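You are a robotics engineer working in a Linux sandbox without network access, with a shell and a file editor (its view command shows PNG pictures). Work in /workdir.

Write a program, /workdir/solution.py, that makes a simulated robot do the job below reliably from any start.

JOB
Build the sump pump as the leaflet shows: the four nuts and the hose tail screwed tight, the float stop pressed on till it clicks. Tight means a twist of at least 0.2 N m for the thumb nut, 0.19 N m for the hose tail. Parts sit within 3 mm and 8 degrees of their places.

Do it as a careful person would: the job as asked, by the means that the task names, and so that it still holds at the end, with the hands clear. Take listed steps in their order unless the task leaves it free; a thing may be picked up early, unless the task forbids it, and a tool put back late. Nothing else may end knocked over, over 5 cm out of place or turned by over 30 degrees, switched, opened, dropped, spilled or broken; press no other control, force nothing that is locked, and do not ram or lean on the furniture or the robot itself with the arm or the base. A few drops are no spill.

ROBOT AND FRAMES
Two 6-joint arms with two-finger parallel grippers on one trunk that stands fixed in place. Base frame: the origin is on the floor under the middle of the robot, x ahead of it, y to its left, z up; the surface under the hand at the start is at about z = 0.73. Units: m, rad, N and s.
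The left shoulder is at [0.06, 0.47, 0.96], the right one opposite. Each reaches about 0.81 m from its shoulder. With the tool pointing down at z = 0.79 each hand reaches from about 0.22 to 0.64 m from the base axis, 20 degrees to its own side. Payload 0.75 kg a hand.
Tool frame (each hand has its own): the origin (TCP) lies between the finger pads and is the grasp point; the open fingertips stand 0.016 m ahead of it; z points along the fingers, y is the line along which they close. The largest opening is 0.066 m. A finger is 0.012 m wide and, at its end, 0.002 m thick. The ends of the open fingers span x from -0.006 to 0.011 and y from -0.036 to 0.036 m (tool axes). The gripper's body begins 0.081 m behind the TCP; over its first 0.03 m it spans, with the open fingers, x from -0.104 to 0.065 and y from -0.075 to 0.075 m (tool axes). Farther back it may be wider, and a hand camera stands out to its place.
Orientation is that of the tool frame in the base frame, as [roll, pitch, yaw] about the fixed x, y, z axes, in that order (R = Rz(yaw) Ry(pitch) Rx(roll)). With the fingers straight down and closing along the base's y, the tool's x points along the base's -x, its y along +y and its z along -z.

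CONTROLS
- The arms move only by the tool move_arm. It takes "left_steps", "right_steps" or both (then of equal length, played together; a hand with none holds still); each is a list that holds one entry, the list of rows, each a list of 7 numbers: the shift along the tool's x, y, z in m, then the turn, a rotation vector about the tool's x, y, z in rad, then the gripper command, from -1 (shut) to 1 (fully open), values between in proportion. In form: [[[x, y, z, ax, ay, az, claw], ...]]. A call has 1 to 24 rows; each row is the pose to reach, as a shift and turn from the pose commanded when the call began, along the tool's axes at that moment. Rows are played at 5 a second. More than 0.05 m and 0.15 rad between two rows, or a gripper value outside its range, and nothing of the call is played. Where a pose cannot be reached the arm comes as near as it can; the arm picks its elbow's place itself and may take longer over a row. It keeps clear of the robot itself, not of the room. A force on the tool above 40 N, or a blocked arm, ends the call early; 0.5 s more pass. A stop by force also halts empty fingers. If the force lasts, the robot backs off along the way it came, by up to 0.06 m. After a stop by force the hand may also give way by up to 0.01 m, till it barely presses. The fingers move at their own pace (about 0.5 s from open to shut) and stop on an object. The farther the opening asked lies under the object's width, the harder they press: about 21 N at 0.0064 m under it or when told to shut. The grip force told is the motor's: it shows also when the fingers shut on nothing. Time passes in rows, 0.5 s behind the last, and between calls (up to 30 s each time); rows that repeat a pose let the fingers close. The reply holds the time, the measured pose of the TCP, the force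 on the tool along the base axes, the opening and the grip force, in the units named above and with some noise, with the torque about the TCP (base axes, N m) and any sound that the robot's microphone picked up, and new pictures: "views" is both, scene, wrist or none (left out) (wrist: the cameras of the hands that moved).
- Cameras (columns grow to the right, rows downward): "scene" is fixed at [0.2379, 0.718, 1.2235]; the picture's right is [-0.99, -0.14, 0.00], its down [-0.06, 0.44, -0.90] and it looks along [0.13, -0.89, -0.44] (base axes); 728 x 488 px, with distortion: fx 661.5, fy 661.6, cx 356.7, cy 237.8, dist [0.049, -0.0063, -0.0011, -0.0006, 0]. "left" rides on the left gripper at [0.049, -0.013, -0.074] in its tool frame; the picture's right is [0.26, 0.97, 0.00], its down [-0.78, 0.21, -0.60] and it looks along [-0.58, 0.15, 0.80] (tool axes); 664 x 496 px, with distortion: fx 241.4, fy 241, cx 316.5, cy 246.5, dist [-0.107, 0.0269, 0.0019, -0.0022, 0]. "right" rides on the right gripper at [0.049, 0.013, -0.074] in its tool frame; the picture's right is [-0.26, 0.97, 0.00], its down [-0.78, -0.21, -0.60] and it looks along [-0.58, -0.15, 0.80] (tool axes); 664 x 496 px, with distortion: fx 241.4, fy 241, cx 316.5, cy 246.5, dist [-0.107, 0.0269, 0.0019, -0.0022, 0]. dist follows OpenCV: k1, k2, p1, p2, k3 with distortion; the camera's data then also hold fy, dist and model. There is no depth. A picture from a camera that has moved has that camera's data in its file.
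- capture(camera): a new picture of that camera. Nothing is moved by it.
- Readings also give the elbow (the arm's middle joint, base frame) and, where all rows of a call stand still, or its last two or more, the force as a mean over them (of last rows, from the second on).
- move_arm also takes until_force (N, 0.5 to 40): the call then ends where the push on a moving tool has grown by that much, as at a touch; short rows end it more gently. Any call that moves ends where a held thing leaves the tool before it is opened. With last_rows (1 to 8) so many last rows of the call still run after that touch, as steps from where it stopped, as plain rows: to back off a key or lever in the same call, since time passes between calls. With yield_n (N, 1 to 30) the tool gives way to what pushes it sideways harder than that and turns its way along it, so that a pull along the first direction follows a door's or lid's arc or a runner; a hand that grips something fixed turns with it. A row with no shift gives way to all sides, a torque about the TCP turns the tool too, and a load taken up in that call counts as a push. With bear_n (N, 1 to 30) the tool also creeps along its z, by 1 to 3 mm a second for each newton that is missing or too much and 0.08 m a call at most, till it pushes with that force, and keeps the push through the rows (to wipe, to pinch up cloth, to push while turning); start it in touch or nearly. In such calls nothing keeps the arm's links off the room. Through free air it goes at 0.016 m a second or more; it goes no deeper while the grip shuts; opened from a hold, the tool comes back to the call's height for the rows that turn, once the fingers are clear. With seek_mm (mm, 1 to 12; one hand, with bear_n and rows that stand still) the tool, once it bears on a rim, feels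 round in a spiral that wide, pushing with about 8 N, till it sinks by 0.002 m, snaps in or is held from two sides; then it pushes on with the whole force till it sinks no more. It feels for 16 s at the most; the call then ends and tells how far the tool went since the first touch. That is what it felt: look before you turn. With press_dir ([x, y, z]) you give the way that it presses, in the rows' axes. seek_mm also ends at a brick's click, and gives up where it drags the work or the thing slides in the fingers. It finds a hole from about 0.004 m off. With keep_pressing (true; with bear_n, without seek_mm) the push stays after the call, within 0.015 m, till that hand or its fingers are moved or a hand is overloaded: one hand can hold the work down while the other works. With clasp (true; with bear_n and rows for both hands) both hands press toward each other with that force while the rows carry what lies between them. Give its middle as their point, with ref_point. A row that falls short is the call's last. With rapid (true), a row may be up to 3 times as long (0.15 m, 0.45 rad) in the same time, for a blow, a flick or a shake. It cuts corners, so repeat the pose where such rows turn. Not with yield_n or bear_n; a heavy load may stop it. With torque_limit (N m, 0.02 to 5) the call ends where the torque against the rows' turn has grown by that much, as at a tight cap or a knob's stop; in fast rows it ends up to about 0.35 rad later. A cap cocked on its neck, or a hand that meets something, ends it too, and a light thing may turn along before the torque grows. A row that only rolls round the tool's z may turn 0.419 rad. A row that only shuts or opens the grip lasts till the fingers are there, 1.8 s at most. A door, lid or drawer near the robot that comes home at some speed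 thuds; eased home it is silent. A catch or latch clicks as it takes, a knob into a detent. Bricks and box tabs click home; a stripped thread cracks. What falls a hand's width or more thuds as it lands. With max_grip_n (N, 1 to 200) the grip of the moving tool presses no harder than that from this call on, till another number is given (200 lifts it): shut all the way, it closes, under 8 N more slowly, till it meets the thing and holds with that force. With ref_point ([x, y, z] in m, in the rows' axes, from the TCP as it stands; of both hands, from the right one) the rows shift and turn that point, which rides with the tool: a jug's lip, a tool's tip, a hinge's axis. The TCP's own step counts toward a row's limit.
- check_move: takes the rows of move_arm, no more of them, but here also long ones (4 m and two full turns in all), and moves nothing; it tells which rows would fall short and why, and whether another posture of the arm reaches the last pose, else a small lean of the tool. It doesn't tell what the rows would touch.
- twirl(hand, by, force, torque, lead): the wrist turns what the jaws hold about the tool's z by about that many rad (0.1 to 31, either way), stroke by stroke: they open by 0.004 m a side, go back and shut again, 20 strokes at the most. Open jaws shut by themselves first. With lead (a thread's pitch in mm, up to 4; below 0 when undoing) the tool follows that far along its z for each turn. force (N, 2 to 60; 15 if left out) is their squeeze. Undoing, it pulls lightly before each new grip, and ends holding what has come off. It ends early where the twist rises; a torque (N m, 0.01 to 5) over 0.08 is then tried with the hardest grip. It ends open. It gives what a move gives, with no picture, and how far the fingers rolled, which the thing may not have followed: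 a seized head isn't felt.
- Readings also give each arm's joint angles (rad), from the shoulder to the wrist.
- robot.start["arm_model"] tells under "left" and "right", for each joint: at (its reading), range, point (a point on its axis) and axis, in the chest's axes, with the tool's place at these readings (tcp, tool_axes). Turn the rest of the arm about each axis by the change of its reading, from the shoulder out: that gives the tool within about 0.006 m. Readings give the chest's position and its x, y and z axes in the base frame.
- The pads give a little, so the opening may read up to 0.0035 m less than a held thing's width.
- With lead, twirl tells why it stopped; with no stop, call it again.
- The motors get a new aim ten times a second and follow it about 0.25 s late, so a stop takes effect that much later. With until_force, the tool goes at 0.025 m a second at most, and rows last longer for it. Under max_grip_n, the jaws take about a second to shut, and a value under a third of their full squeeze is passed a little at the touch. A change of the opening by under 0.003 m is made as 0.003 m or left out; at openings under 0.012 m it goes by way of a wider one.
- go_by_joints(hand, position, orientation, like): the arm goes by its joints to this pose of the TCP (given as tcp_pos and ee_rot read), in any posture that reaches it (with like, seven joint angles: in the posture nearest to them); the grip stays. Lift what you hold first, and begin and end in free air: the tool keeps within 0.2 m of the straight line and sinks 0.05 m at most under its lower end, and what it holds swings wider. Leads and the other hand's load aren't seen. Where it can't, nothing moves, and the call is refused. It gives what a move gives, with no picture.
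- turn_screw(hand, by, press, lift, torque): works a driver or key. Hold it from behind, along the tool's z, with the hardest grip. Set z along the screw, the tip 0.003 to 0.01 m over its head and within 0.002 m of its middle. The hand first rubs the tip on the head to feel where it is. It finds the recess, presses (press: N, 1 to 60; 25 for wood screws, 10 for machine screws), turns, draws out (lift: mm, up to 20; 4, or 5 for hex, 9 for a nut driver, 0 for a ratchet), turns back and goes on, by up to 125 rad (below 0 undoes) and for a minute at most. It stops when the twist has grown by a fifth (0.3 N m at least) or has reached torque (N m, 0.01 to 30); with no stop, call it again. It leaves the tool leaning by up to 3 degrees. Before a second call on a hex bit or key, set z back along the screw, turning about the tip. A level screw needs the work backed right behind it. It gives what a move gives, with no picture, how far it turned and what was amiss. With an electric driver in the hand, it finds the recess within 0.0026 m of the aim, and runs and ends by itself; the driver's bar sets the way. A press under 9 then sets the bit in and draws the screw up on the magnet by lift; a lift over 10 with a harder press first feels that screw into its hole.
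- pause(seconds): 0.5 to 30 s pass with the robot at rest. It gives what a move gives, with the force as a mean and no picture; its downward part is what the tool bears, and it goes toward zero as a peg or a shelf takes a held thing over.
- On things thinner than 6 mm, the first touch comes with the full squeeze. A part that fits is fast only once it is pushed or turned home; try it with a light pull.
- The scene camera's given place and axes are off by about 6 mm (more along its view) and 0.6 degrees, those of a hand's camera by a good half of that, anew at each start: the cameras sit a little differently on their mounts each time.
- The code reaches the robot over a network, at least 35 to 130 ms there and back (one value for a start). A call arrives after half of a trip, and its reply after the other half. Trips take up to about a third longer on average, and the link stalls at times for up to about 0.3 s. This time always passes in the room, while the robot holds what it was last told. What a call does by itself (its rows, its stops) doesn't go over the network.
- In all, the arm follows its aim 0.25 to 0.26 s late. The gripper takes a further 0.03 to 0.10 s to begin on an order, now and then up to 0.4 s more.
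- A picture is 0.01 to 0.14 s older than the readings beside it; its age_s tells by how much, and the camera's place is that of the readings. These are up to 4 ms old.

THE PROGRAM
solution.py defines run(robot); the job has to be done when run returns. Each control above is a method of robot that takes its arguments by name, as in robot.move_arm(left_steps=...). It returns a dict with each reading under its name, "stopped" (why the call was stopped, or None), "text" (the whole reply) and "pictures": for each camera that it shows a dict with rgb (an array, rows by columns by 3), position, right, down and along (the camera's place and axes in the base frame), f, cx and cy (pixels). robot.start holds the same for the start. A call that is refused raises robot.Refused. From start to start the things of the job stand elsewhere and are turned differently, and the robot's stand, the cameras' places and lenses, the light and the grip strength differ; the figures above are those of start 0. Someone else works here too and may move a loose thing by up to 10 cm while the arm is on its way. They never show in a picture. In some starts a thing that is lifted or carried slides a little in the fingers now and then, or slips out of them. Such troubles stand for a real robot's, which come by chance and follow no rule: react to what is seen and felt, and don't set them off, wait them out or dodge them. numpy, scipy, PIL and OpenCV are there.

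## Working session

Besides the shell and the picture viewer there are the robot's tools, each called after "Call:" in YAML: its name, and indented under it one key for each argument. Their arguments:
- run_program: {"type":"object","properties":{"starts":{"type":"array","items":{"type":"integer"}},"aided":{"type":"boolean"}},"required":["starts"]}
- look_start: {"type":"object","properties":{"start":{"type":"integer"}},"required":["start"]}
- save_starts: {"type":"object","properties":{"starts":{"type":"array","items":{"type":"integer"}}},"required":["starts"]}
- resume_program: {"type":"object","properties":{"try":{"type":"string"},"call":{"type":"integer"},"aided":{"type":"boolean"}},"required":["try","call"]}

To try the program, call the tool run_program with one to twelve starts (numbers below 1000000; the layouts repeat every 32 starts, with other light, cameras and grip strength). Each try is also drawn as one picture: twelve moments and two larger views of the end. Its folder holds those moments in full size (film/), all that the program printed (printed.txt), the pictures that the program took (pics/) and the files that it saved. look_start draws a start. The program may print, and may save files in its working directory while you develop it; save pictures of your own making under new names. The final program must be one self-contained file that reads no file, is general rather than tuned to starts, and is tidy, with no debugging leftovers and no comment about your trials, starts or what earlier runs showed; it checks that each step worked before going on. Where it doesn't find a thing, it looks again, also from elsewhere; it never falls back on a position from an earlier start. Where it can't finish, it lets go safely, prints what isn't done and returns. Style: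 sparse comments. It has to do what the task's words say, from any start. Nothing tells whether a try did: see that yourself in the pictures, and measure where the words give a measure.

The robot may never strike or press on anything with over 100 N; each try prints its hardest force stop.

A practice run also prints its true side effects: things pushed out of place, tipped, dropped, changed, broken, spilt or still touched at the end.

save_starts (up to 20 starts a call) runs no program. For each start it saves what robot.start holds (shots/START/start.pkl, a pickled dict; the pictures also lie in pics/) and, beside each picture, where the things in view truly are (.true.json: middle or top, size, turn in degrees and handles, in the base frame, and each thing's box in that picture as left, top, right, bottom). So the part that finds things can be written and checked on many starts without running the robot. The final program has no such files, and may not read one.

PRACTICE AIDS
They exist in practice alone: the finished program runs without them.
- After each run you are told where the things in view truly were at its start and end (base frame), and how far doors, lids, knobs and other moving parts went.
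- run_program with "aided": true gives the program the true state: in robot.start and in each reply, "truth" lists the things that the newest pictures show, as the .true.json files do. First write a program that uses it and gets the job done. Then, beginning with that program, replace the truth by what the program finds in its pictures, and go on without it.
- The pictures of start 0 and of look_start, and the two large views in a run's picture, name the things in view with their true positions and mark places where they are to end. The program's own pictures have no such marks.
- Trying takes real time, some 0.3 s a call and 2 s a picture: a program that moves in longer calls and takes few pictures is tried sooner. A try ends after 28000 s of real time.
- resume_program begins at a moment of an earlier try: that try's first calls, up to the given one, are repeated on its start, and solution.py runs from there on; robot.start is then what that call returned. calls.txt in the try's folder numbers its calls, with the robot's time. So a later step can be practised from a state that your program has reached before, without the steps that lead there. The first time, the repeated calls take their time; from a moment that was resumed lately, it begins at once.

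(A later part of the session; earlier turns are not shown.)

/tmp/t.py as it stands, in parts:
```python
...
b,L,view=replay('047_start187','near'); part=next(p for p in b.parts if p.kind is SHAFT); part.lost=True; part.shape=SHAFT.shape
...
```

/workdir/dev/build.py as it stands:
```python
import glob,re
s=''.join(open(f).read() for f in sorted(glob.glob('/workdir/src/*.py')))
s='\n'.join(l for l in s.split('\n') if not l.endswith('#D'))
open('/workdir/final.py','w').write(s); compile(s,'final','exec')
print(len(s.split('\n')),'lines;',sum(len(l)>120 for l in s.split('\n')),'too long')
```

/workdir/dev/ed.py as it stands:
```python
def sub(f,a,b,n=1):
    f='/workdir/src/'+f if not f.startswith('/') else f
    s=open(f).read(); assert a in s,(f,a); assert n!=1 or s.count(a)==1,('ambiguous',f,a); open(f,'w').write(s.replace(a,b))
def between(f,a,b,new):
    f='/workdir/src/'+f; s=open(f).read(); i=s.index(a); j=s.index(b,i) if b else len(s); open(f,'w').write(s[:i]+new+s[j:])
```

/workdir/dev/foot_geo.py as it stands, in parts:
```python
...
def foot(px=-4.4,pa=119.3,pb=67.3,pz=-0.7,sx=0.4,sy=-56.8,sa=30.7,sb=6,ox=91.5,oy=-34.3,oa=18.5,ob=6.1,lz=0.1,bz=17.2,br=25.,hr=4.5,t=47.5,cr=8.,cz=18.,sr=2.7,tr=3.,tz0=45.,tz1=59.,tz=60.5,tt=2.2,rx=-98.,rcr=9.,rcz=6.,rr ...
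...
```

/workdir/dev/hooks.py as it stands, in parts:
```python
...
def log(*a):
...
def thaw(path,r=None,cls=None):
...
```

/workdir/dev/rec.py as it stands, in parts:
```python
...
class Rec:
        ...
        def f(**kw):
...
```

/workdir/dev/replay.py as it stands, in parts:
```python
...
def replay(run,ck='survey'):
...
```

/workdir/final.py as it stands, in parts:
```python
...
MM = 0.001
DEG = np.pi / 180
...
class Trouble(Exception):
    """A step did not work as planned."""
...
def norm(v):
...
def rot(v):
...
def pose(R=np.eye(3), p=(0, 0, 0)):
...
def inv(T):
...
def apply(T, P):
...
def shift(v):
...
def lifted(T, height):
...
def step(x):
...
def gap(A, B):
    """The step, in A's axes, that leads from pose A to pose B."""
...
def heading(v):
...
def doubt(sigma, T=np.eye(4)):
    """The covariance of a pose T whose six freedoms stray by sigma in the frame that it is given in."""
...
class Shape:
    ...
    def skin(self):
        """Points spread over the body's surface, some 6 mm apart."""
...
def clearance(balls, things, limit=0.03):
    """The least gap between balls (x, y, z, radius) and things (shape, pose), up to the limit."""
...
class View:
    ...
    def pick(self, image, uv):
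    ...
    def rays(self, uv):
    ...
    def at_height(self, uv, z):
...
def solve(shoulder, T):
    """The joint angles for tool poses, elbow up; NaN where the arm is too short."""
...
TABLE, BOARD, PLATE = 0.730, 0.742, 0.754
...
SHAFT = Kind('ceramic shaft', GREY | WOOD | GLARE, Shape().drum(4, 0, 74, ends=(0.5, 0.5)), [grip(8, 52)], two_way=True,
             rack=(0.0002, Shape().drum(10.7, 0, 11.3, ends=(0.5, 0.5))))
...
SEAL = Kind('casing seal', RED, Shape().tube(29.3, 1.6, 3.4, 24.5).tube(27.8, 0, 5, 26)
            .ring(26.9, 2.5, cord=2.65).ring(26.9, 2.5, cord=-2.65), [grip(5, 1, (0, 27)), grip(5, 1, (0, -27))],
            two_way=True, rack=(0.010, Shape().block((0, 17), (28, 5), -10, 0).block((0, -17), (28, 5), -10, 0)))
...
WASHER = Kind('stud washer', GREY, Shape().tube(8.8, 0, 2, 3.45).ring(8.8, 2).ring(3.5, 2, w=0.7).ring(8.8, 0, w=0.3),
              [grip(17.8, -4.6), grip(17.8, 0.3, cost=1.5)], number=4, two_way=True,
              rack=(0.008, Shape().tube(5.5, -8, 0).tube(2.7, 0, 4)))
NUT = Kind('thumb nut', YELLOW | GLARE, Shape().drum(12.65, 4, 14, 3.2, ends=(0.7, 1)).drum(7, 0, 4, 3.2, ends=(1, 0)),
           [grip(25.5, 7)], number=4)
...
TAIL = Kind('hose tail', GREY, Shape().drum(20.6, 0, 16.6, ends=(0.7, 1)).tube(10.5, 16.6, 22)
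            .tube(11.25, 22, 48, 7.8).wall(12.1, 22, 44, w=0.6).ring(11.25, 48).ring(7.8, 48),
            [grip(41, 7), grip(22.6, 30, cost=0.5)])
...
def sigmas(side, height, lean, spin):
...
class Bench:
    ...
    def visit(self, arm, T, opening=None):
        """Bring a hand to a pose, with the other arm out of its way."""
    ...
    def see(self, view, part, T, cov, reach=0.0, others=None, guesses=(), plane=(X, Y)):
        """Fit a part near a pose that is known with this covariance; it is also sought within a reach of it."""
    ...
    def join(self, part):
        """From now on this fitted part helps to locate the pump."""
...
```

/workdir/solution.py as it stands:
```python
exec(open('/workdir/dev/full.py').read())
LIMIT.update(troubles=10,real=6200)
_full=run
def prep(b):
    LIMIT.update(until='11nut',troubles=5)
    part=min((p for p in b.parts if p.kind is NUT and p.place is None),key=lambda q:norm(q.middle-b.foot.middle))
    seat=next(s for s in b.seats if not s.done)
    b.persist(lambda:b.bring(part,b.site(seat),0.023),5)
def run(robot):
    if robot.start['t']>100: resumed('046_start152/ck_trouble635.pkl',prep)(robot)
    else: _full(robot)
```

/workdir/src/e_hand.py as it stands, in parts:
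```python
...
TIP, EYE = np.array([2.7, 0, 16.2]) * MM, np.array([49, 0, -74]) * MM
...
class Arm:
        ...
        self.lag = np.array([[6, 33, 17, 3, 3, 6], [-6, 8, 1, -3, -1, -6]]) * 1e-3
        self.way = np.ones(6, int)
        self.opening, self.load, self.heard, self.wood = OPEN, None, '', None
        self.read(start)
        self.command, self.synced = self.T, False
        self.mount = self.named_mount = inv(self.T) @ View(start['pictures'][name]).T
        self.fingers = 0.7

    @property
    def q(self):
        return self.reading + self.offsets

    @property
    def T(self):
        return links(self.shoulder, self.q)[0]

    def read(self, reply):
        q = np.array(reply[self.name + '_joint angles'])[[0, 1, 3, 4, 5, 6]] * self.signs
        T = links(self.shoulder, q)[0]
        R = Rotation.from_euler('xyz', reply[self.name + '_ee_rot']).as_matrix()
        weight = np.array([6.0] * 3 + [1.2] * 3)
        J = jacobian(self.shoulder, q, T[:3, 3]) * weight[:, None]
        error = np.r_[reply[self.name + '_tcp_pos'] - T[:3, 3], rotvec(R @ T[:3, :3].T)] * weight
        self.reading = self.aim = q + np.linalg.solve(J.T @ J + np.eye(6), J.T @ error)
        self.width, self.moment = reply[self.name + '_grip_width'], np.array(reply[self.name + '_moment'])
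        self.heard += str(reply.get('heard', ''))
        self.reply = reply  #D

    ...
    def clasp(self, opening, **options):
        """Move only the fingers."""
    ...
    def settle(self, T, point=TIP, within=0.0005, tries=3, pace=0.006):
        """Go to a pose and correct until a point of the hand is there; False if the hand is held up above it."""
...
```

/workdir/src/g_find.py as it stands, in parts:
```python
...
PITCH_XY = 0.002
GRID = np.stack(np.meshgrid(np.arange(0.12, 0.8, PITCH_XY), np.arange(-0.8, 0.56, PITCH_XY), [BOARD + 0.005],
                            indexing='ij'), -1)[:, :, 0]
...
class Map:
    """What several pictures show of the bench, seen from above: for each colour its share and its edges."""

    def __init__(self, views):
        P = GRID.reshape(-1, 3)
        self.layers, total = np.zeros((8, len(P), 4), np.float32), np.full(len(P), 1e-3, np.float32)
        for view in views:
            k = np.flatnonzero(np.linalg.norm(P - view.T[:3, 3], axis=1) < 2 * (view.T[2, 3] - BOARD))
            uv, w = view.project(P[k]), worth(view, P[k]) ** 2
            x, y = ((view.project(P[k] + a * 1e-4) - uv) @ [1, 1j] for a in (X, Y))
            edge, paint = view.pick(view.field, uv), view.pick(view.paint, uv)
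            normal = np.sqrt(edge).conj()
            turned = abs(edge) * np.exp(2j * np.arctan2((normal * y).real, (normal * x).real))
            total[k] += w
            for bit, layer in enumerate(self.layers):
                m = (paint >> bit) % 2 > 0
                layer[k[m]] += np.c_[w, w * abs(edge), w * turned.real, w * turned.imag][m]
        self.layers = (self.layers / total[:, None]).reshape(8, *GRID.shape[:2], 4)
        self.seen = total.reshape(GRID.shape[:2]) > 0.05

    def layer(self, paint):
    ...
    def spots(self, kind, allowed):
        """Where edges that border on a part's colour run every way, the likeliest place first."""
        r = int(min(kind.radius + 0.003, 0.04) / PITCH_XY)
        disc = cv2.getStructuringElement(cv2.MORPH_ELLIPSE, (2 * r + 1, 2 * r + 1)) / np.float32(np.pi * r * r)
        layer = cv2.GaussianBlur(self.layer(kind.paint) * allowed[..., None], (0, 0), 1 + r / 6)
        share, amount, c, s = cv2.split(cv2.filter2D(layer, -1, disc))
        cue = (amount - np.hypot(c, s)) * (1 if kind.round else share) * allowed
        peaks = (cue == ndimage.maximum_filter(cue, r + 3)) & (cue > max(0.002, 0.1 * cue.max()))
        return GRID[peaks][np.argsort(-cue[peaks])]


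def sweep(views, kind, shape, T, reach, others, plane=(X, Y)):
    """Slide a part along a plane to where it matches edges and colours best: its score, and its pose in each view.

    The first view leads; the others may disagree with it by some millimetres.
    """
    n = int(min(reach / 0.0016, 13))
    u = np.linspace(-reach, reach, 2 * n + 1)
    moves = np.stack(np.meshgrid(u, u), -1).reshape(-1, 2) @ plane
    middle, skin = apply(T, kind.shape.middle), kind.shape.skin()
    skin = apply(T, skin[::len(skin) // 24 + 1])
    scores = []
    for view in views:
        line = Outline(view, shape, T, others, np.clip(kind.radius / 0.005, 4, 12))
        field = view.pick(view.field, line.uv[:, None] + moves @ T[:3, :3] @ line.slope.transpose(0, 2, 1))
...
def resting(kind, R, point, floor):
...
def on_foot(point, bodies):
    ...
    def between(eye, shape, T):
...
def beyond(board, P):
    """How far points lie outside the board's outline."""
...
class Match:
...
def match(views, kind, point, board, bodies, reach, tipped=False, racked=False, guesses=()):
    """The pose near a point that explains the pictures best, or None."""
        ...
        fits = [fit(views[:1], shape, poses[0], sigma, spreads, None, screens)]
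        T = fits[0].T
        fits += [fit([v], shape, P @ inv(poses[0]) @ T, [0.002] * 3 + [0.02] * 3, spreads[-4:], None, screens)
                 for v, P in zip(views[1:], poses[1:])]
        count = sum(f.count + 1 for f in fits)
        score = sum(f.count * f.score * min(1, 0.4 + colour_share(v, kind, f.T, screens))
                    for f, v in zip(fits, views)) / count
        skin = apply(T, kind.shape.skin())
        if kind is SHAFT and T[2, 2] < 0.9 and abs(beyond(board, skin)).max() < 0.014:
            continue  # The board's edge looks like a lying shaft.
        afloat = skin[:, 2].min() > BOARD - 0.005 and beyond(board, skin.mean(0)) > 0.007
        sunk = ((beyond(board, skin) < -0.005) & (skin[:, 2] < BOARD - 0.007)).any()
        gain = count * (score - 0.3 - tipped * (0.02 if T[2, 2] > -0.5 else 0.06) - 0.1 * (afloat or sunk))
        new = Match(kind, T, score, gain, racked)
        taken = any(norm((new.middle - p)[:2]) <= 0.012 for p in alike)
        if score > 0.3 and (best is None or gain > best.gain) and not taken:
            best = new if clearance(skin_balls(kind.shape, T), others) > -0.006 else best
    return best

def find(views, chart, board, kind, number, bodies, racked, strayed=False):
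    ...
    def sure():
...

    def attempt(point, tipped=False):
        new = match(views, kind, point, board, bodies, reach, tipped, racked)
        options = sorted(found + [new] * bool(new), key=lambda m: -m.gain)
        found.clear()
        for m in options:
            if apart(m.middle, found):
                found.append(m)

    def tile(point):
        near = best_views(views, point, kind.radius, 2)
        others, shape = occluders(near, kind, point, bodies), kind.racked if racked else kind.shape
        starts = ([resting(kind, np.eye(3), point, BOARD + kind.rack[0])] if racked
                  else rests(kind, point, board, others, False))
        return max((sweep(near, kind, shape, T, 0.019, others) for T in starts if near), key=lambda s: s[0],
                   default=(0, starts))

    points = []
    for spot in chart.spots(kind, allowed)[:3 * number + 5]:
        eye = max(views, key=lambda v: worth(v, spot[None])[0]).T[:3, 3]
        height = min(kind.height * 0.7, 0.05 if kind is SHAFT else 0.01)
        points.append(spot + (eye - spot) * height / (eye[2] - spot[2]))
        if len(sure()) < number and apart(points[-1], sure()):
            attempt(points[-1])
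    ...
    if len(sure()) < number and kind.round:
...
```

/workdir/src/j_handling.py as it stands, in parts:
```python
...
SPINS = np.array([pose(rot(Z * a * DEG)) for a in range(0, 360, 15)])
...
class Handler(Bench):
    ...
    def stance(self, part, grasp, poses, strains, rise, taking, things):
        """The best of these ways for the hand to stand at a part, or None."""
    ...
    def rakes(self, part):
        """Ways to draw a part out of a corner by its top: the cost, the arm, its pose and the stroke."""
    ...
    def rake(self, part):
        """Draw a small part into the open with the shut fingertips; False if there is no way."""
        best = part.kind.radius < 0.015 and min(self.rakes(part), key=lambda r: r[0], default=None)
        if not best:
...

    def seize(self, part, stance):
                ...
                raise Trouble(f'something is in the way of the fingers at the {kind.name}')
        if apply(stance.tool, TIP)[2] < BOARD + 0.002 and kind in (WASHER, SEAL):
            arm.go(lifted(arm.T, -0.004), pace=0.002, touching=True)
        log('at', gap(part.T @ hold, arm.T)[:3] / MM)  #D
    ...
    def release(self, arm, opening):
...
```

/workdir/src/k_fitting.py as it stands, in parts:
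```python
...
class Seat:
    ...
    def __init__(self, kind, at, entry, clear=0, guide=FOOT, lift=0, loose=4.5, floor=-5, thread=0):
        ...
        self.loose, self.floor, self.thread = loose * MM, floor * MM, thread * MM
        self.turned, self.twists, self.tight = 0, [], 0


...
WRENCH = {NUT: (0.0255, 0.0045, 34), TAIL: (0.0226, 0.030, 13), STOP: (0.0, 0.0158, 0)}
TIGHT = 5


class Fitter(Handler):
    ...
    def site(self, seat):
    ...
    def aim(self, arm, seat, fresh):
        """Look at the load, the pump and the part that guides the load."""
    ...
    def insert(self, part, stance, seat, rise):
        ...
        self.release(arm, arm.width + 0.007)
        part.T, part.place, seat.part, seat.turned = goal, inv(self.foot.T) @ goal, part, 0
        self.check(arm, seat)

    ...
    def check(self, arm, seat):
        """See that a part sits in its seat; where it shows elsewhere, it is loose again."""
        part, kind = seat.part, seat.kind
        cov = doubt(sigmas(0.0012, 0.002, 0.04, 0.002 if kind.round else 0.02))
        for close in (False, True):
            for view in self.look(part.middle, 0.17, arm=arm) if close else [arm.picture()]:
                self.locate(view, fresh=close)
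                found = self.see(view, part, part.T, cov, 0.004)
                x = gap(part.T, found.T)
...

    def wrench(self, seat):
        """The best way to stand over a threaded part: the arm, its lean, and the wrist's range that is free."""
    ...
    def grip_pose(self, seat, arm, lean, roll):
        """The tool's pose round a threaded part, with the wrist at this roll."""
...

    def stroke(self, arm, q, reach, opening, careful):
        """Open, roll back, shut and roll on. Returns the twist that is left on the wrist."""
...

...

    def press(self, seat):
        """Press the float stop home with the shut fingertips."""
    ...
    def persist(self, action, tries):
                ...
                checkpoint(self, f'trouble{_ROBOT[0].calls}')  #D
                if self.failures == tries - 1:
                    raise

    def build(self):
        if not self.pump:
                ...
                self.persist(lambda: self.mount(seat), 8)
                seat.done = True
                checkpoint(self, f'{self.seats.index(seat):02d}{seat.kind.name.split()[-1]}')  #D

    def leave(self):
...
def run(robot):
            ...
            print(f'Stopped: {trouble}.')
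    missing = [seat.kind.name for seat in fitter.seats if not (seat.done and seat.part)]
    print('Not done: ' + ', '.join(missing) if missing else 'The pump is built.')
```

```bash
cd /workdir; cat src/c_vision.py; cat dev/replay.py; cat /tmp/t.py | head -50
```

```text
# ---------------------------------------------------------------- pictures

WOOD, BLUE, GREEN, RED, YELLOW, GLARE, GREY, DARK = (1 << k for k in range(8))


def chroma(rgb):
    """Logarithms of red over green, of green and of blue over green."""
    tone = np.log(rgb + np.float32(4))
    return tone - tone[..., 1:2] * np.float32([1, 0, 1])


def paints(rgb, wood):
    """The colour classes of pixels, one bit each, judged against the wood as that camera shows it."""
    red, light, blue = np.moveaxis(chroma(rgb) - wood, -1, 0)
    grey = (abs(red + 0.18) < 0.13) & (abs(blue - 0.27) < 0.17)
    classes = ((abs(red) < 0.1) & (abs(blue) < 0.12), (blue > 0.48) & (red < -0.25), (red < -0.42) & (blue < 0.4),
               red > 0.33, (blue < -0.2) & (abs(red) < 0.3), (light > 0.45) & (red < -0.09) & (blue < 0.22), grey,
               grey & (light < -0.45))
    return sum(c.astype(np.uint8) << k for k, c in enumerate(classes))


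def edge_field(rgb):
    """Edges as complex numbers: their size is up to 1, their angle twice that of the edge's normal."""
    tone = np.log(rgb + np.float32(30))
    tone = 2 * tone - tone.mean(-1, keepdims=True)
    gx, gy = (cv2.Sobel(tone, -1, *d, scale=1 / 8) for d in ((1, 0), (0, 1)))
    field = (gx * gx - gy * gy).mean(-1) + 2j * (gx * gy).mean(-1)
    return field / (cv2.dilate(abs(field), np.ones((3, 3))) + 0.022 ** 2)


class View:
    """A picture, the pose of its camera and, for each pixel, how far it sees before it meets the hand."""

    def __init__(self, pic, T=None):
        self.tone = cv2.GaussianBlur(np.asarray(pic['rgb']).astype(np.uint16) * 64, (0, 0), 0.6)
        self.rgb = np.asarray(pic['rgb'])  #D
        self.number = pic.get('number')  #D
        self.f = np.array([pic['f'], pic.get('fy', pic['f'])])
        self.c = np.array([pic['cx'], pic['cy']])
        self.dist = np.array(pic.get('dist', [0.0] * 5), float)
        u, _, v = np.linalg.svd(np.array([pic['right'], pic['down'], pic['along']], float).T)
        self.T = pose(u @ v, pic['position']) if T is None else T
        self.size = np.array(self.tone.shape[1::-1])
        self.free = np.full(self.tone.shape[:2], 9.0, np.float16)

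    def paint(self):
        bits = paints(self.tone / np.float32(64), self.arm.wood)
        return bits | np.roll(bits, 1, 0) | np.roll(bits, -1, 0) | np.roll(bits, 1, 1) | np.roll(bits, -1, 1)

    def field(self):
        return ndimage.gaussian_filter(edge_field(self.tone / np.float32(64)), 0.9) * (self.free > 1)

    def bare(self):
        """The same picture with nothing set aside for the hand."""
        view = copy.copy(self)
        view.free = np.full_like(self.free, 9)
        return view

    def pick(self, image, uv):
        k = np.clip(uv + 0.5, 0, self.size - 1).astype(int)
        return image[k[..., 1], k[..., 0]]

    def lens(self, Q):
        z = np.maximum(Q[..., 2], 1e-4)
        x, y = np.clip(Q[..., 0] / z, -4, 4), np.clip(Q[..., 1] / z, -4, 4)
        k1, k2, p1, p2 = self.dist[:4]
        r2 = x * x + y * y
        s = 1 + r2 * (k1 + k2 * r2)
        return np.stack([x * s + 2 * p1 * x * y + p2 * (r2 + 2 * x * x),
                         y * s + 2 * p2 * x * y + p1 * (r2 + 2 * y * y)], -1) * self.f + self.c

    def project(self, P):
        return self.lens(apply(inv(self.T), P))

    def rays(self, uv):
        K = np.array([[self.f[0], 0, self.c[0]], [0, self.f[1], self.c[1]], [0, 0, 1]])
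        n = cv2.undistortPointsIter(np.asarray(uv, float).reshape(-1, 1, 2), K, self.dist, None, None, (3, 30, 1e-6))
        return unit(np.c_[n[:, 0], np.ones(len(n))]) @ self.T[:3, :3].T

    def at_height(self, uv, z):
        r, eye = self.rays(uv), self.T[:3, 3]
        return eye + r * (z - eye[2]) / np.minimum(r[:, 2:], -1e-3)

    def shows(self, uv, margin=3, depth=1.0):
        inside = ((uv >= margin) & (uv < self.size - 1 - margin)).all(-1)
        return inside & (self.pick(self.free, uv) > depth)

    def sees(self, P, bodies=()):
        """Which points show in the picture, hidden neither by the hand nor by the bodies."""
        Q = apply(inv(self.T), P)
        ok = self.shows(self.lens(Q), 3, Q[:, 2]) & (Q[:, 2] > 0.01)
        for shape, T in bodies:
            ok[ok] = ~shape.hides(apply(inv(T), self.T[:3, 3]), apply(inv(T), P[ok]))
        return ok

    def colours(self, uv):
        flat = np.asarray(uv, np.float32).reshape(-1, 2)
        grid = np.resize(flat, (len(flat) // 512 + 1, 512, 2))
        out = cv2.remap(self.tone, grid, None, cv2.INTER_LINEAR, borderMode=cv2.BORDER_REPLICATE)
        return out.reshape(-1, 3)[:len(flat)].reshape(*np.shape(uv)[:-1], 3) / np.float32(64)


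class Outline:
    """The visible edge points of a shape at a pose, and how they move across themselves as the pose changes."""

    def __init__(self, view, shape, T, others=(), spacing=3.0):
        C = inv(view.T) @ T
        eye = inv(C)[:3, 3]
        P, tangent, weight, bend = shape.outline(eye, spacing * norm(eye - shape.middle) / view.f[0])
        ok = view.sees(apply(T, P), [(shape, T), *others])
        self.index = np.flatnonzero(ok)  #D
        self.P, self.weight, self.Q = P[ok], weight[ok], apply(C, P[ok])
        self.uv = view.lens(self.Q)
        self.slope = slope = np.stack([view.lens(self.Q + 1e-5 * a) - self.uv for a in C[:3, :3].T], -1) / 1e-5
        _, cell, crowd = np.unique(self.uv // min(spacing, 4) @ [1, 1000], return_inverse=True, return_counts=True)
        self.weight *= np.minimum(1, 1.7 / crowd[cell])
        along = np.einsum('nij,nj->ni', slope, tangent[ok])
        self.along = unit(along)
        self.normal = self.along[:, ::-1] * [1, -1]
        g = np.einsum('ni,nij->nj', self.normal, slope)
        # Blur draws a curved edge toward its inner side.
        curvature = (g * bend[ok]).sum(1) / ((along ** 2).sum(1) + 1e-9)
        self.uv += self.normal * np.clip(2.5 * curvature, -1.3, 1.3)[:, None]
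        self.J = np.c_[g, np.cross(self.P, g)]


class Edges(Outline):
    """An outline with the picture's edge strength across each of its points."""

    def __init__(self, view, shape, T, reach, others=()):
        super().__init__(view, shape, T, others)
        self.d = np.arange(-reach, reach + 0.1, 0.5)
        across = np.r_[self.d[0] - [1, 0.5], self.d, self.d[-1] + [0.5, 1]]
        grid = (self.uv[:, None, None] + across[:, None, None] * self.normal[:, None, None]
                + np.array([-2.0, -1, 0, 1, 2])[:, None] * self.along[:, None, None])
        tone = view.colours(grid).mean(2) + 45
        tone /= tone.mean(1, keepdims=True)
        change = (tone[:, 4:] - tone[:, :-4] + 2 * (tone[:, 3:-1] - tone[:, 1:-3])) / 4
        grey = change.mean(-1)
        S = np.sqrt(grey ** 2 + 4 * ((change - grey[..., None]) ** 2).mean(-1))
        S *= view.shows(grid[:, 2:-2, 2], 1, self.Q[:, 2:])
        lo, mid, hi = S[:, :-2], S[:, 1:-1], S[:, 2:]
        contrast = mid / tone[:, 3:-3].mean(-1)
        self.peak = ((mid > lo) & (mid >= hi) & (lo > 0) & (hi > 0)) * contrast ** 2 / (contrast ** 2 + 0.03 ** 2)
        self.peak *= np.sqrt(mid / (ndimage.maximum_filter1d(S, 13, axis=1)[:, 1:-1] + 1e-9))
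        self.where = self.d[1:-1] + 0.25 * (hi - lo) / np.maximum(2 * mid - lo - hi, 1e-9) * (self.peak > 0)

    def match(self, expected, spread):
        """Where each point's edge probably lies, and how sure that is."""
        p = self.peak * np.exp(-0.5 * ((self.where - expected[:, None]) / spread) ** 2)
        s = p.sum(1)
        return (p * self.where).sum(1) / (s + 1e-9), s / (s + 0.15)

    def support(self, tolerance=0.8):
        if not len(self.P):
            return np.zeros(0)
        return (self.peak * np.exp(-0.5 * (self.where / tolerance) ** 2)).max(1)


class Fit:
    """A pose found in pictures: score is the mean support of its edges, count their number, cov its covariance."""

    def __init__(self, T, score, count, cov):
        self.T, self.score, self.count, self.cov = T, score, count, cov
        self.p, self.axis = T[:3, 3], T[:3, 2]


def fit(views, shape, T, sigma, spreads=(4, 2, 1), prior=None, others=()):
    """Lay a shape on the pictures' edges. sigma (six values or a covariance): how far it may stray from the prior."""
    prior = T if prior is None else prior
    sigma = np.asarray(sigma, float)
    info = np.diag(sigma ** -2.0) if sigma.ndim == 1 else np.linalg.inv(sigma)
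    H = info
    for spread in spreads:
        edges = [e for e in (Edges(v, shape, T, int(2.5 * spread + 2), others) for v in views) if len(e.P)]
        if not edges:
            break
        x, off = np.zeros(6), gap(prior, T)
        for s in spread * np.array([1, 1, 0.85, 0.7, 0.6]):
            H, b = info.copy(), -info @ off
            for e in edges:
                d, sure = e.match(e.J @ x, s)
                w = e.weight * sure / (1 + s * s)
                H += e.J.T @ (e.J * w[:, None])
                b += e.J.T @ (w * d)
            x = np.linalg.solve(H, b)
        T = T @ step(x)
    edges = [Edges(v, shape, T, 4, others) for v in views]
    count = sum(e.weight.sum() for e in edges)
    return Fit(T, sum(e.weight @ e.support() for e in edges) / (count + 4), count, np.linalg.inv(H))
exec(open('/workdir/dev/xarm.py').read())
def replay(run,ck='survey'):
    d=glob.glob(f'/workdir/runs/{run}')[0]; L=readlog(d); b=thaw(d+f'/ck_{ck}.pkl'); views={}
    def view(call):
        name,kw,r,_=L[call]; arm=b.arms[kw['camera']=='left']
        rr=next(l[2] for l in L[call::-1] if arm.name+'_joint angles' in l[2]); arm.read(rr)
        class R: 
            def capture(s,camera): return dict(pictures={camera:loadpic(r['files'][camera])})
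        arm.robot=R(); v=arm.picture(); v.truth=r.get('truth'); return v
    return b,L,view
def caps(L,a,b): return [k for k in range(a,min(b+1,len(L))) if L[k][0]=='capture']
def tru(v,kind,T):
    class R2: truth=v.truth; known={}; calls=0
    _ROBOT[0]=R2; r=truly(kind,T); _ROBOT[0]=None; return r
def fitsof(run,a,b,kind=None):
    d=glob.glob(f'/workdir/runs/{run}')[0]; f=open(d+'/fits.pkl','rb'); out=[]
    while True:
        try: r=pickle.load(f)
        except EOFError: return out
        if a<=r['call']<=b and kind in(None,r['kind']): out.append(r)
exec(open('/workdir/dev/replay.py').read())
b,L,view=replay('047_start187','near'); part=next(p for p in b.parts if p.kind is SHAFT); part.lost=True; part.shape=SHAFT.shape
b.foot.T=fitsof('047_start187',109,109,'pump foot')[-1]['P']
C=caps(L,105,140); print(C)
V={c:view(c) for c in C}
for cs in ([c for c in C if 114<=c<=116],[c for c in C if 114<=c<=116 or 120<=c<=131],):
    pass
for hi in (115,123,127,131,134):
    vs=[V[c] for c in C if 113<c<=hi]
    if not vs: continue
    t=time.time(); M=find(vs,Map(vs),b.board,SHAFT,1,b.bodies(part),False,True)
    print(hi,len(vs),[(round(m.score,2),(m.middle*1e3).round().tolist(),round(angle(m.T[:3,2],Z)/DEG)) for m in M[:4]],time.time()-t)
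```

```bash
cd /workdir; export OMP_NUM_THREADS=1 OPENBLAS_NUM_THREADS=1; cp -r src old/src_pre048; python3 - <<'EOF'
exec(open('dev/ed.py').read())
G='g_find.py'
sub(G,'''    """What several pictures show of the bench, seen from above: for each colour its share and its edges."""
''','''    """What several pictures show of the bench from above: its brightness, and each colour's share and edges."""
''')
sub(G,'''        self.layers, total = np.zeros((8, len(P), 4), np.float32), np.full(len(P), 1e-3, np.float32)
''','''        self.layers, total = np.zeros((8, len(P), 4), np.float32), np.full(len(P), 1e-3, np.float32)
        light = np.zeros(len(P), np.float32)
''')
sub(G,'''            total[k] += w
''','''            total[k] += w
            light[k] += w * (np.log(view.pick(view.tone[..., 2], uv) / 64 + 30) - view.arm.wood[1])
''')
sub(G,'''        self.seen = total.reshape(GRID.shape[:2]) > 0.05
''','''        self.seen, self.light = total.reshape(GRID.shape[:2]) > 0.05, (light / total).reshape(GRID.shape[:2])
''')
sub(G,'''        return GRID[peaks][np.argsort(-cue[peaks])]
''','''        return GRID[peaks][np.argsort(-cue[peaks])]

    def bars(self, allowed):
        """Where something thin and bright lies, the likeliest first: its middle and its heading."""
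        (u, v), yaws, cues = np.mgrid[-20:21, -20:21] * PITCH_XY, np.arange(0, 180, 5) * DEG, []
        for yaw in yaws:
            along, across = u * np.cos(yaw) + v * np.sin(yaw), v * np.cos(yaw) - u * np.sin(yaw)
            strips = [(abs(along) < 0.034) * np.exp(-((across - d) / 0.0025) ** 2) for d in (0, 0.009, -0.009)]
            bar, *sides = (cv2.filter2D(self.light, -1, np.float32(s / s.sum())) for s in strips)
            cues.append((bar - np.maximum(*sides)) * allowed * self.seen)
        cue, way = np.max(cues, 0), np.argmax(cues, 0)
        peaks = (cue == ndimage.maximum_filter(cue, 15)) & (cue > 0.04)
        order = np.argsort(-cue[peaks])
        log('bars', cue[peaks][order][:5], GRID[peaks][order][:5, :2] / MM)  #D
        return list(zip(GRID[peaks][order], yaws[way[peaks]][order]))
''')
sub(G,'''    def attempt(point, tipped=False):
        new = match(views, kind, point, board, bodies, reach, tipped, racked)
''','''    def attempt(point, tipped=False, guesses=()):
        new = match(views, kind, point, board, bodies, reach, tipped, racked, guesses)
''')
sub(G,'''    points = []
    for spot in chart.spots''','''    for point, yaw in chart.bars(allowed)[:4] if kind is SHAFT and not racked else []:
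        floor = PLATE if on_foot(point, bodies) else BOARD if beyond(board, point) < 0 else TABLE
        if not sure():
            attempt(point, True, [resting(kind, rot(Z * yaw) @ rot(Y * np.pi / 2), point, floor)])
    points = []
    for spot in chart.spots''')
EOF
python3 /tmp/t.py 2>&1 | tail -30
```

```text
bars [0.8,0.4,0.3,0.3,0.2] [[344.,-8.],
[374.,92.],
[268.,60.],
[296.,60.],
[260.,-10.]]
115 1 [(np.float64(0.78), [347.0, -11.0, 755.0], 94)] 2.3299036026000977
bars [0.7,0.4,0.4,0.3,0.3] [[346.,-10.],
[376.,92.],
[740.,228.],
[268.,58.],
[262.,-12.]]
123 5 [(np.float64(0.79), [347.0, -11.0, 755.0], 93)] 3.3131449222564697
bars [0.6,0.4,0.4,0.3,0.3] [[344.,-8.],
[738.,226.],
[376.,92.],
[270.,58.],
[296.,60.]]
127 7 [(np.float64(0.8), [347.0, -11.0, 755.0], 93)] 3.768153667449951
bars [0.5,0.4,0.4,0.3,0.3] [[346.,-10.],
[738.,226.],
[376.,92.],
[272.,60.],
[294.,60.]]
131 8 [(np.float64(0.73), [347.0, -11.0, 755.0], 93)] 3.733365535736084
bars [0.6,0.4,0.4,0.3,0.3] [[348.,-12.],
[738.,226.],
[376.,92.],
[272.,60.],
[294.,60.]]
134 9 [(np.float64(0.76), [347.0, -11.0, 755.0], 93)] 3.6801371574401855
```

```bash
cd /workdir; export OMP_NUM_THREADS=1 OPENBLAS_NUM_THREADS=1; python3 - <<'EOF'
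exec(open('dev/ed.py').read())
G='g_find.py'; K='k_fitting.py'; J='j_handling.py'
sub(G,"& (cue > 0.04)","& (cue > 0.1)")
sub(G,'''        if kind is SHAFT and T[2, 2] < 0.9 and abs(beyond(board, skin)).max() < 0.014:
            continue  # The board's edge looks like a lying shaft.
''','''        if kind is SHAFT and (abs(beyond(board, skin)).max() < 0.014 and T[2, 2] < 0.9
                              or clearance(np.array([[*skin.mean(0), 0.002]]), others) < 0):
            continue  # The board's edge and the studs look like the shaft.
''')
sub(J,"best = part.kind.radius < 0.015 and min(self.rakes(part), key=lambda r: r[0], default=None)",
      "small = part.kind.radius < 0.015 and part.kind is not SHAFT\n        best = small and min(self.rakes(part), key=lambda r: r[0], default=None)")
sub(J,'''        if apply(stance.tool, TIP)[2] < BOARD + 0.002 and kind in (WASHER, SEAL):
''','''        flat = apply(stance.tool, TIP)[2] < BOARD + 0.002 and kind in (WASHER, SEAL)
        if flat or (kind is SHAFT and abs(part.T[2, 2]) < 0.1):
''')
sub(K,'''        self.turned, self.twists, self.tight = 0, [], 0
''','''        self.turned, self.twists, self.tight, self.proofs = 0, [], 0, []

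    @property
    def twist(self):
        """The most that the part has been measured to withstand."""
        return max(self.proofs, default=0)
''')
sub(K,'''TIGHT = 5
''','''ENOUGH, WRIST_FRICTION, TIGHT = {NUT: 0.2, TAIL: 0.19}, 0.04, 5
''')
between(K,'    def stroke(self','    def press(self','''    def stroke(self, arm, q, start, end, opening, steps):
        """Open, roll back, shut and roll on, at one go or in steps. Returns the twist on the wrist after each step."""
        if not steps:
            arm.roll(q, [arm.q[5] - q[5]] + [start] * 4 + [end] * 2, [opening] * 3 + [0] * 4)
            return [arm.twist]
        arm.clasp(opening)
        arm.roll(q, [start], [opening])
        arm.clasp(0)
        twists = []
        for roll in np.linspace(start, end, steps + 1)[1:]:
            arm.roll(q, [roll] * 2, [0] * 2)
            twists.append(arm.twist)
        return twists

    def screw(self, seat, arm, lean, low, high):
        """Turn a part until the pads slip on it, then measure the twist that it withstands; False if they lose it."""
        width, _, free = WRENCH[seat.kind]
        opening, end, astray, last, proofs = width + 0.007, seat.turned + 1.5 * free + 6, True, None, len(seat.proofs)
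        flattest = min(np.linspace(low + 0.17, high - 0.17, 15),
                       key=lambda roll: abs(self.grip_pose(seat, arm, lean, roll)[2, 1]))
        for count in itertools.count():
            starting, near = seat.turned < 3 and norm(lean) > 0.13, seat.turned > free or seat.tight > 0
            middle, proving = flattest if starting else (low + high) / 2, seat.tight >= TIGHT or seat.turned > end
            if astray or (starting, near) != last or count % 12 == 0:
                arm.clasp(opening)
                if count:
                    arm.roll(q, [0], [opening])
                if count % 12 == 0:
                    self.aim(arm, seat, fresh=False)
                tool = self.grip_pose(seat, arm, lean, middle) @ shift(-X * 0.002 * near)
                arm.settle(tool, within=0.0006)
                q = solve(arm.shoulder, tool)
            span = min(middle - low, high - middle)
            reach = min(span, 0.25 if seat.tight or starting or proving else 0.36 if near else 0.8)
            # How hard the pads bite depends on how they meet the knurls.
            phase = min(span - reach, 0.13) * (count % 3 - 1) * near
            twists = self.stroke(arm, q, phase - reach, phase + reach, opening, 8 if proving else int(seat.tight > 0))
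            log('  stroke', count, np.array(twists), arm.width / MM, gap(tool, arm.T)[:3] / MM, arm.reply[arm.name + '_wrist_force'], seat.turned)  #D
            if abs(arm.width - width) > 0.004:
                return False
            seat.turned, astray, last = seat.turned + 2 * reach, norm(gap(tool, arm.T)[:3]) > 0.004, (starting, near)
            if proving:
                seat.proofs.append(np.sort(twists)[-2:].mean() - WRIST_FRICTION)
                if seat.twist >= ENOUGH[seat.kind] or len(seat.proofs) == proofs + 3:
                    return True
                seat.tight, end = min(seat.tight, TIGHT - 3), seat.turned + 1.2
            else:
                seat.twists += twists
                hard = twists[0] > min(np.median(seat.twists[:8]), 0.11) + 0.085
                seat.tight = seat.tight + 1 if hard else max(0, seat.tight - 0.4 * (not astray))

    def tighten(self, seat):
        part, (arm, lean, low, high) = seat.part, self.wrench(seat)
        middle, opening = (low + high) / 2, WRENCH[seat.kind][0] + 0.007
        log('WRENCH', arm.name, norm(lean) / DEG, low / DEG, high / DEG)  #D
        self.visit(arm, lifted(self.grip_pose(seat, arm, lean, middle), 0.03), opening)
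        self.aim(arm, seat, fresh=True)
        arm.settle(lifted(self.grip_pose(seat, arm, lean, middle), 0.012), within=0.001, tries=2)
        held = self.screw(seat, arm, lean, low, high)
        self.release(arm, opening)
        view = self.aim(arm, seat, fresh=False)
        home = self.site(seat) @ shift(-Z * seat.thread)
        found = max((self.see(view, part, lifted(home, h), doubt(sigmas(0.0007, 0.003, 0.02, 0.002)))
                     for h in (0, seat.thread)), key=lambda f: f.score)
        left = gap(home, found.T)[2]
        log('TIGHT', part.kind.name, seat.tight, len(seat.twists), left / MM, np.array(seat.proofs))  #D
        if seat.tight < TIGHT and not found.good:
            self.check(arm, seat)
        if not held or (found.good and left > 0.003):
            seat.tight, seat.proofs = min(seat.tight, TIGHT - 2) * (left < 0.003), []
            raise Trouble(f'the {part.kind.name} is not screwed home')
        # A part that the pads can get no tighter does not hold up the rest; it is reported at the end.
        if seat.twist < ENOUGH[seat.kind] * (0.7 if len(seat.proofs) >= 9 or self.failures > 5 else 1):
            seat.tight = min(seat.tight, TIGHT - 3)
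            raise Trouble(f'the {part.kind.name} withstands only {seat.twist:.2f} N m')
        part.T, part.place = home, inv(self.foot.T) @ home

''')
sub(K,'''        part.T, part.place, seat.part, seat.turned = goal, inv(self.foot.T) @ goal, part, 0
''','''        part.T, part.place, seat.part, seat.turned, seat.proofs = goal, inv(self.foot.T) @ goal, part, 0, []
''')
sub(K,'''        cov = doubt(sigmas(0.0012, 0.002, 0.04, 0.002 if kind.round else 0.02))
''','''        cov = doubt(sigmas(0.0012, 0.002, 0.04, 0.002 if kind.round else 0.02))
        leans = [pose(rot(S[:3, 0] * 0.05)) for S in SPINS[::4] if kind is SHAFT]
''')
sub(K,"found = self.see(view, part, part.T, cov, 0.004)","found = self.see(view, part, part.T, cov, 0.004, guesses=[part.T @ lean for lean in leans])")
sub(K,'''                if self.failures == tries - 1:
                    raise
''','''                if self.failures == tries - 1:
                    raise
                print(f'Trying again: {trouble}.')
''')
sub(K,'''                seat.done = True
''','''                seat.done = True
                print(f'Fitted the {seat.kind.name}' + f', at {seat.twist:.2f} N m' * bool(seat.thread) + '.')
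''')
sub(K,'''    missing = [seat.kind.name for seat in fitter.seats if not (seat.done and seat.part)]
''','''    missing = [seat.kind.name + ' (not proven tight)' * bool(seat.done and seat.part) for seat in fitter.seats
               if not (seat.done and seat.part and seat.twist >= ENOUGH.get(seat.kind, 0))]
''')
sub('e_hand.py','''    def read(self, reply):''','''    @property
    def twist(self):
        """The torque against the wrist's roll."""
        return -self.moment @ self.T[:3, 2]

    def read(self, reply):''')
EOF
python3 dev/build.py; grep -n "print" final.py; grep -n "def print\|print=" dev/xarm.py | head; python3 /tmp/t.py 2>&1 | tail -1
```

```text
2386 lines; 0 too long
2350:                print(f'Trying again: {trouble}.')
2364:                print(f'Fitted the {seat.kind.name}' + f', at {seat.twist:.2f} N m' * bool(seat.thread) + '.')
2382:            print(f'Stopped: {trouble}.')
2385:    print('Not done: ' + ', '.join(missing) if missing else 'The pump is built.')
134 9 [(np.float64(0.61), [724.0, 213.0, 766.0], 17), (np.float64(0.44), [349.0, -5.0, 777.0], 55)] 4.340186357498169
```

```bash
cd /workdir; export OMP_NUM_THREADS=1 OPENBLAS_NUM_THREADS=1; python3 - <<'EOF'
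exec(open('dev/ed.py').read())
G='g_find.py'
sub(G,'''(abs(beyond(board, skin)).max() < 0.014 and T[2, 2] < 0.9
                              or clearance(''','''(abs(beyond(board, skin)).max() < 0.014 if T[2, 2] < 0.9
                              else clearance(''')
EOF
python3 dev/build.py; python3 /tmp/t.py 2>&1 | tail -1; cat src/a_geom.py | head -30; python3 - <<'EOF'
import ast,builtins
s=open('/workdir/final.py').read(); t=ast.parse(s)
defined=set(dir(builtins))
for n in ast.walk(t):
    if isinstance(n,(ast.FunctionDef,ast.ClassDef)): defined.add(n.name)
    if isinstance(n,ast.Name) and isinstance(n.ctx,ast.Store): defined.add(n.id)
    if isinstance(n,ast.arg): defined.add(n.arg)
    if isinstance(n,ast.alias): defined.add((n.asname or n.name).split('.')[0])
    if isinstance(n,ast.ExceptHandler) and n.name: defined.add(n.name)
print('undefined',{n.id for n in ast.walk(t) if isinstance(n,ast.Name) and n.id not in defined})
stored={n.attr for n in ast.walk(t) if isinstance(n,ast.Attribute) and isinstance(n.ctx,ast.Store)}
loaded={n.attr for n in ast.walk(t) if isinstance(n,ast.Attribute) and isinstance(n.ctx,ast.Load)}
funcs={n.name for n in ast.walk(t) if isinstance(n,ast.FunctionDef)}
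names={n.id for n in ast.walk(t) if isinstance(n,ast.Name) and isinstance(n.ctx,ast.Load)}
print('stored unused',stored-loaded); print('funcs unused',funcs-loaded-names)
print('loaded unknown',sorted(loaded-stored-funcs))
print('names unused',{n.id for n in ast.walk(t) if isinstance(n,ast.Name) and isinstance(n.ctx,ast.Store)}-names)
EOF
```

```text
2386 lines; 0 too long
134 9 [(np.float64(0.76), [347.0, -11.0, 755.0], 93)] 3.828460454940796
import collections
import contextlib
import copy
import functools
import itertools

import cv2
import numpy as np
from scipy import ndimage
from scipy.optimize import least_squares
from scipy.spatial.transform import Rotation

MM = 0.001
DEG = np.pi / 180
X, Y, Z = np.eye(3)


class Trouble(Exception):
    """A step did not work as planned."""


# ---------------------------------------------------------------- geometry

def unit(v):
    v = np.asarray(v, float)
    return v / np.maximum(np.linalg.norm(v, axis=-1, keepdims=True), 1e-12)


def norm(v):
    return float(np.linalg.norm(v))
undefined set()
stored unused {'axis', 'p'}
funcs unused {'at_height'}
loaded unknown ['BORDER_CONSTANT', 'BORDER_REPLICATE', 'DIST_L2', 'GaussianBlur', 'INTER_LINEAR', 'MORPH_ELLIPSE', 'Refused', 'Rodrigues', 'Sobel', 'all', 'any', 'append', 'arange', 'arccos', 'arctan2', 'argmax', 'argmin', 'argsort', 'array', 'as_euler', 'as_matrix', 'as_rotvec', 'asarray', 'astype', 'broadcast_to', 'c_', 'cached_property', 'capture', 'cholesky', 'clip', 'concatenate', 'conj', 'convexHull', 'copy', 'cos', 'cross', 'cumprod', 'cumsum', 'default_rng', 'diag', 'dilate', 'direct', 'distanceTransform', 'dot', 'einsum', 'erode', 'exp', 'eye', 'fillConvexPoly', 'filter2D', 'flatnonzero', 'float16', 'float32', 'from_euler', 'from_matrix', 'full', 'full_like', 'gaussian_filter',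 'get', 'getStructuringElement', 'go_by_joints', 'hstack', 'hypot', 'imag', 'inf', 'int32', 'interp', 'isnan', 'label', 'linalg', 'linspace', 'log', 'log2', 'max', 'maximum', 'maximum_filter', 'maximum_filter1d', 'mean', 'median', 'meshgrid', 'mgrid', 'min', 'minimum', 'move_arm', 'moveaxis', 'multiply', 'namedtuple', 'nan', 'ndim', 'ones', 'outer', 'pi', 'pop', 'product', 'r_', 'random', 'ravel', 'real', 'reduceat', 'remap', 'repeat', 'reshape', 'resize', 'sign', 'sin', 'sort', 'split', 'sqrt', 'stack', 'start', 'subtract', 'sum', 'suppress', 'svd', 'tan', 'tolist', 'tool', 'transpose', 'uint16', 'uint8', 'undistortPointsIter', 'unique', 'unravel_index', 'vstack', 'x', 'zeros']
names unused {'_'}
```

```bash
cd /workdir; export OMP_NUM_THREADS=1 OPENBLAS_NUM_THREADS=1; python3 - <<'EOF'
exec(open('dev/ed.py').read())
C='c_vision.py'
sub(C,"        self.p, self.axis = T[:3, 3], T[:3, 2]\n","        self.p, self.axis = T[:3, 3], T[:3, 2]  #D\n")
sub(C,'''    def at_height(self, uv, z):
        r, eye = self.rays(uv), self.T[:3, 3]
        return eye + r * (z - eye[2]) / np.minimum(r[:, 2:], -1e-3)

''','''    def at_height(self, uv, z):  #D
        r, eye = self.rays(uv), self.T[:3, 3]  #D
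        return eye + r * (z - eye[2]) / np.minimum(r[:, 2:], -1e-3)  #D
  #D
''')
EOF
python3 dev/build.py; grep -n "\.rays(" final.py; cat > /tmp/mock.py <<'EOF'
exec(open('/workdir/dev/replay.py').read())
d=glob.glob('/workdir/runs/047_start161')[0]; print(sorted(os.path.basename(p) for p in glob.glob(d+'/ck_*')))
b=thaw(d+'/ck_10washer.pkl')
class Rob:
    Refused=KeyError
for s in b.seats: s.proofs=[]
seat=next(s for s in b.seats if s.kind is NUT); seat.part=next(p for p in b.parts if p.kind is NUT)
arm,lean,low,high=b.wrench(seat); print(arm.name,lean,low,high)
b.aim=lambda *a,**k:None
st=dict(turn=0,last=0,calls=0)
def drive(orders,openings,**o):
    st['calls']+=1
    for q,w in zip(orders,np.broadcast_to(openings,len(orders))):
        if w==0: st['turn']+=q[5]-st['last']
        st['last']=q[5]
    arm.reading=arm.aim=orders[-1]+arm.lag.mean(0); arm.width=0.0255 if w==0 else w
    arm.moment=-arm.T[:3,2]*(0.06+(st['turn']>40)*TOP*(0.8+0.2*np.sin(st['last']*16)))
arm.drive=drive; arm.clasp=lambda w:None; arm.settle=lambda T,**k: setattr(arm,'reading',solve(arm.shoulder,T)-arm.offsets)
import builtins
log=lambda *a:None
for TOP in (0.25,0.15,0.05):
    st.update(turn=0,calls=0); seat.turned,seat.twists,seat.tight,seat.proofs=0,[],0,[]
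    print(b.screw(seat,arm,lean,low,high),seat.turned,seat.tight,seat.proofs,st)
EOF
python3 /tmp/mock.py
```

```text
2381 lines; 0 too long
['ck_00shaft.pkl', 'ck_01screen.pkl', 'ck_02bush.pkl', 'ck_03casing.pkl', 'ck_04impeller.pkl', 'ck_05seal.pkl', 'ck_06motor.pkl', 'ck_07washer.pkl', 'ck_08washer.pkl', 'ck_09washer.pkl', 'ck_10washer.pkl', 'ck_11nut.pkl', 'ck_12nut.pkl', 'ck_13nut.pkl', 'ck_14nut.pkl', 'ck_15valve.pkl', 'ck_16tail.pkl', 'ck_17float.pkl', 'ck_18stop.pkl', 'ck_near.pkl', 'ck_survey.pkl', 'ck_trouble202.pkl', 'ck_trouble723.pkl']
right [0. 0. 0.] 1.0499999999999914 2.1699999999999884
True 42.979999999999905 5 [np.float64(0.2635572979314819)] {'turn': np.float64(43.15450695279274), 'last': np.float64(1.8801467502758444), 'calls': 60}
True 46.979999999999905 5 [np.float64(0.16613437875888912), np.float64(0.16630514669029753), np.float64(0.16686581918328217)] {'turn': np.float64(47.18582871355043), 'last': np.float64(1.7501467502758445), 'calls': 91}
True 61.419999999999874 0 [np.float64(0.06876838223009918), np.float64(0.06876838223009918), np.float64(0.06876838223009918)] {'turn': np.float64(61.69742130956798), 'last': np.float64(2.0101467502758443), 'calls': 99}
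```

```bash
cd /workdir; python3 - <<'EOF'
s=open('src/c_vision.py').read()
i=s.index('    def rays(self'); j=s.index('    def at_height')
blk=s[i:j]
s=s[:i]+''.join(l+'  #D\n' for l in blk.split('\n')[:-1])+s[j:]
open('src/c_vision.py','w').write(s)
EOF
python3 dev/build.py; grep -n "rays\|#D" final.py; cp solution.py dev/solution_dev.py; cp final.py solution.py; cp -r src old/src_048; python3 -c "
import solution; print(solution.run)"
```

```text
2376 lines; 0 too long
<function run at 0x7fbf8fb60ea0>
```

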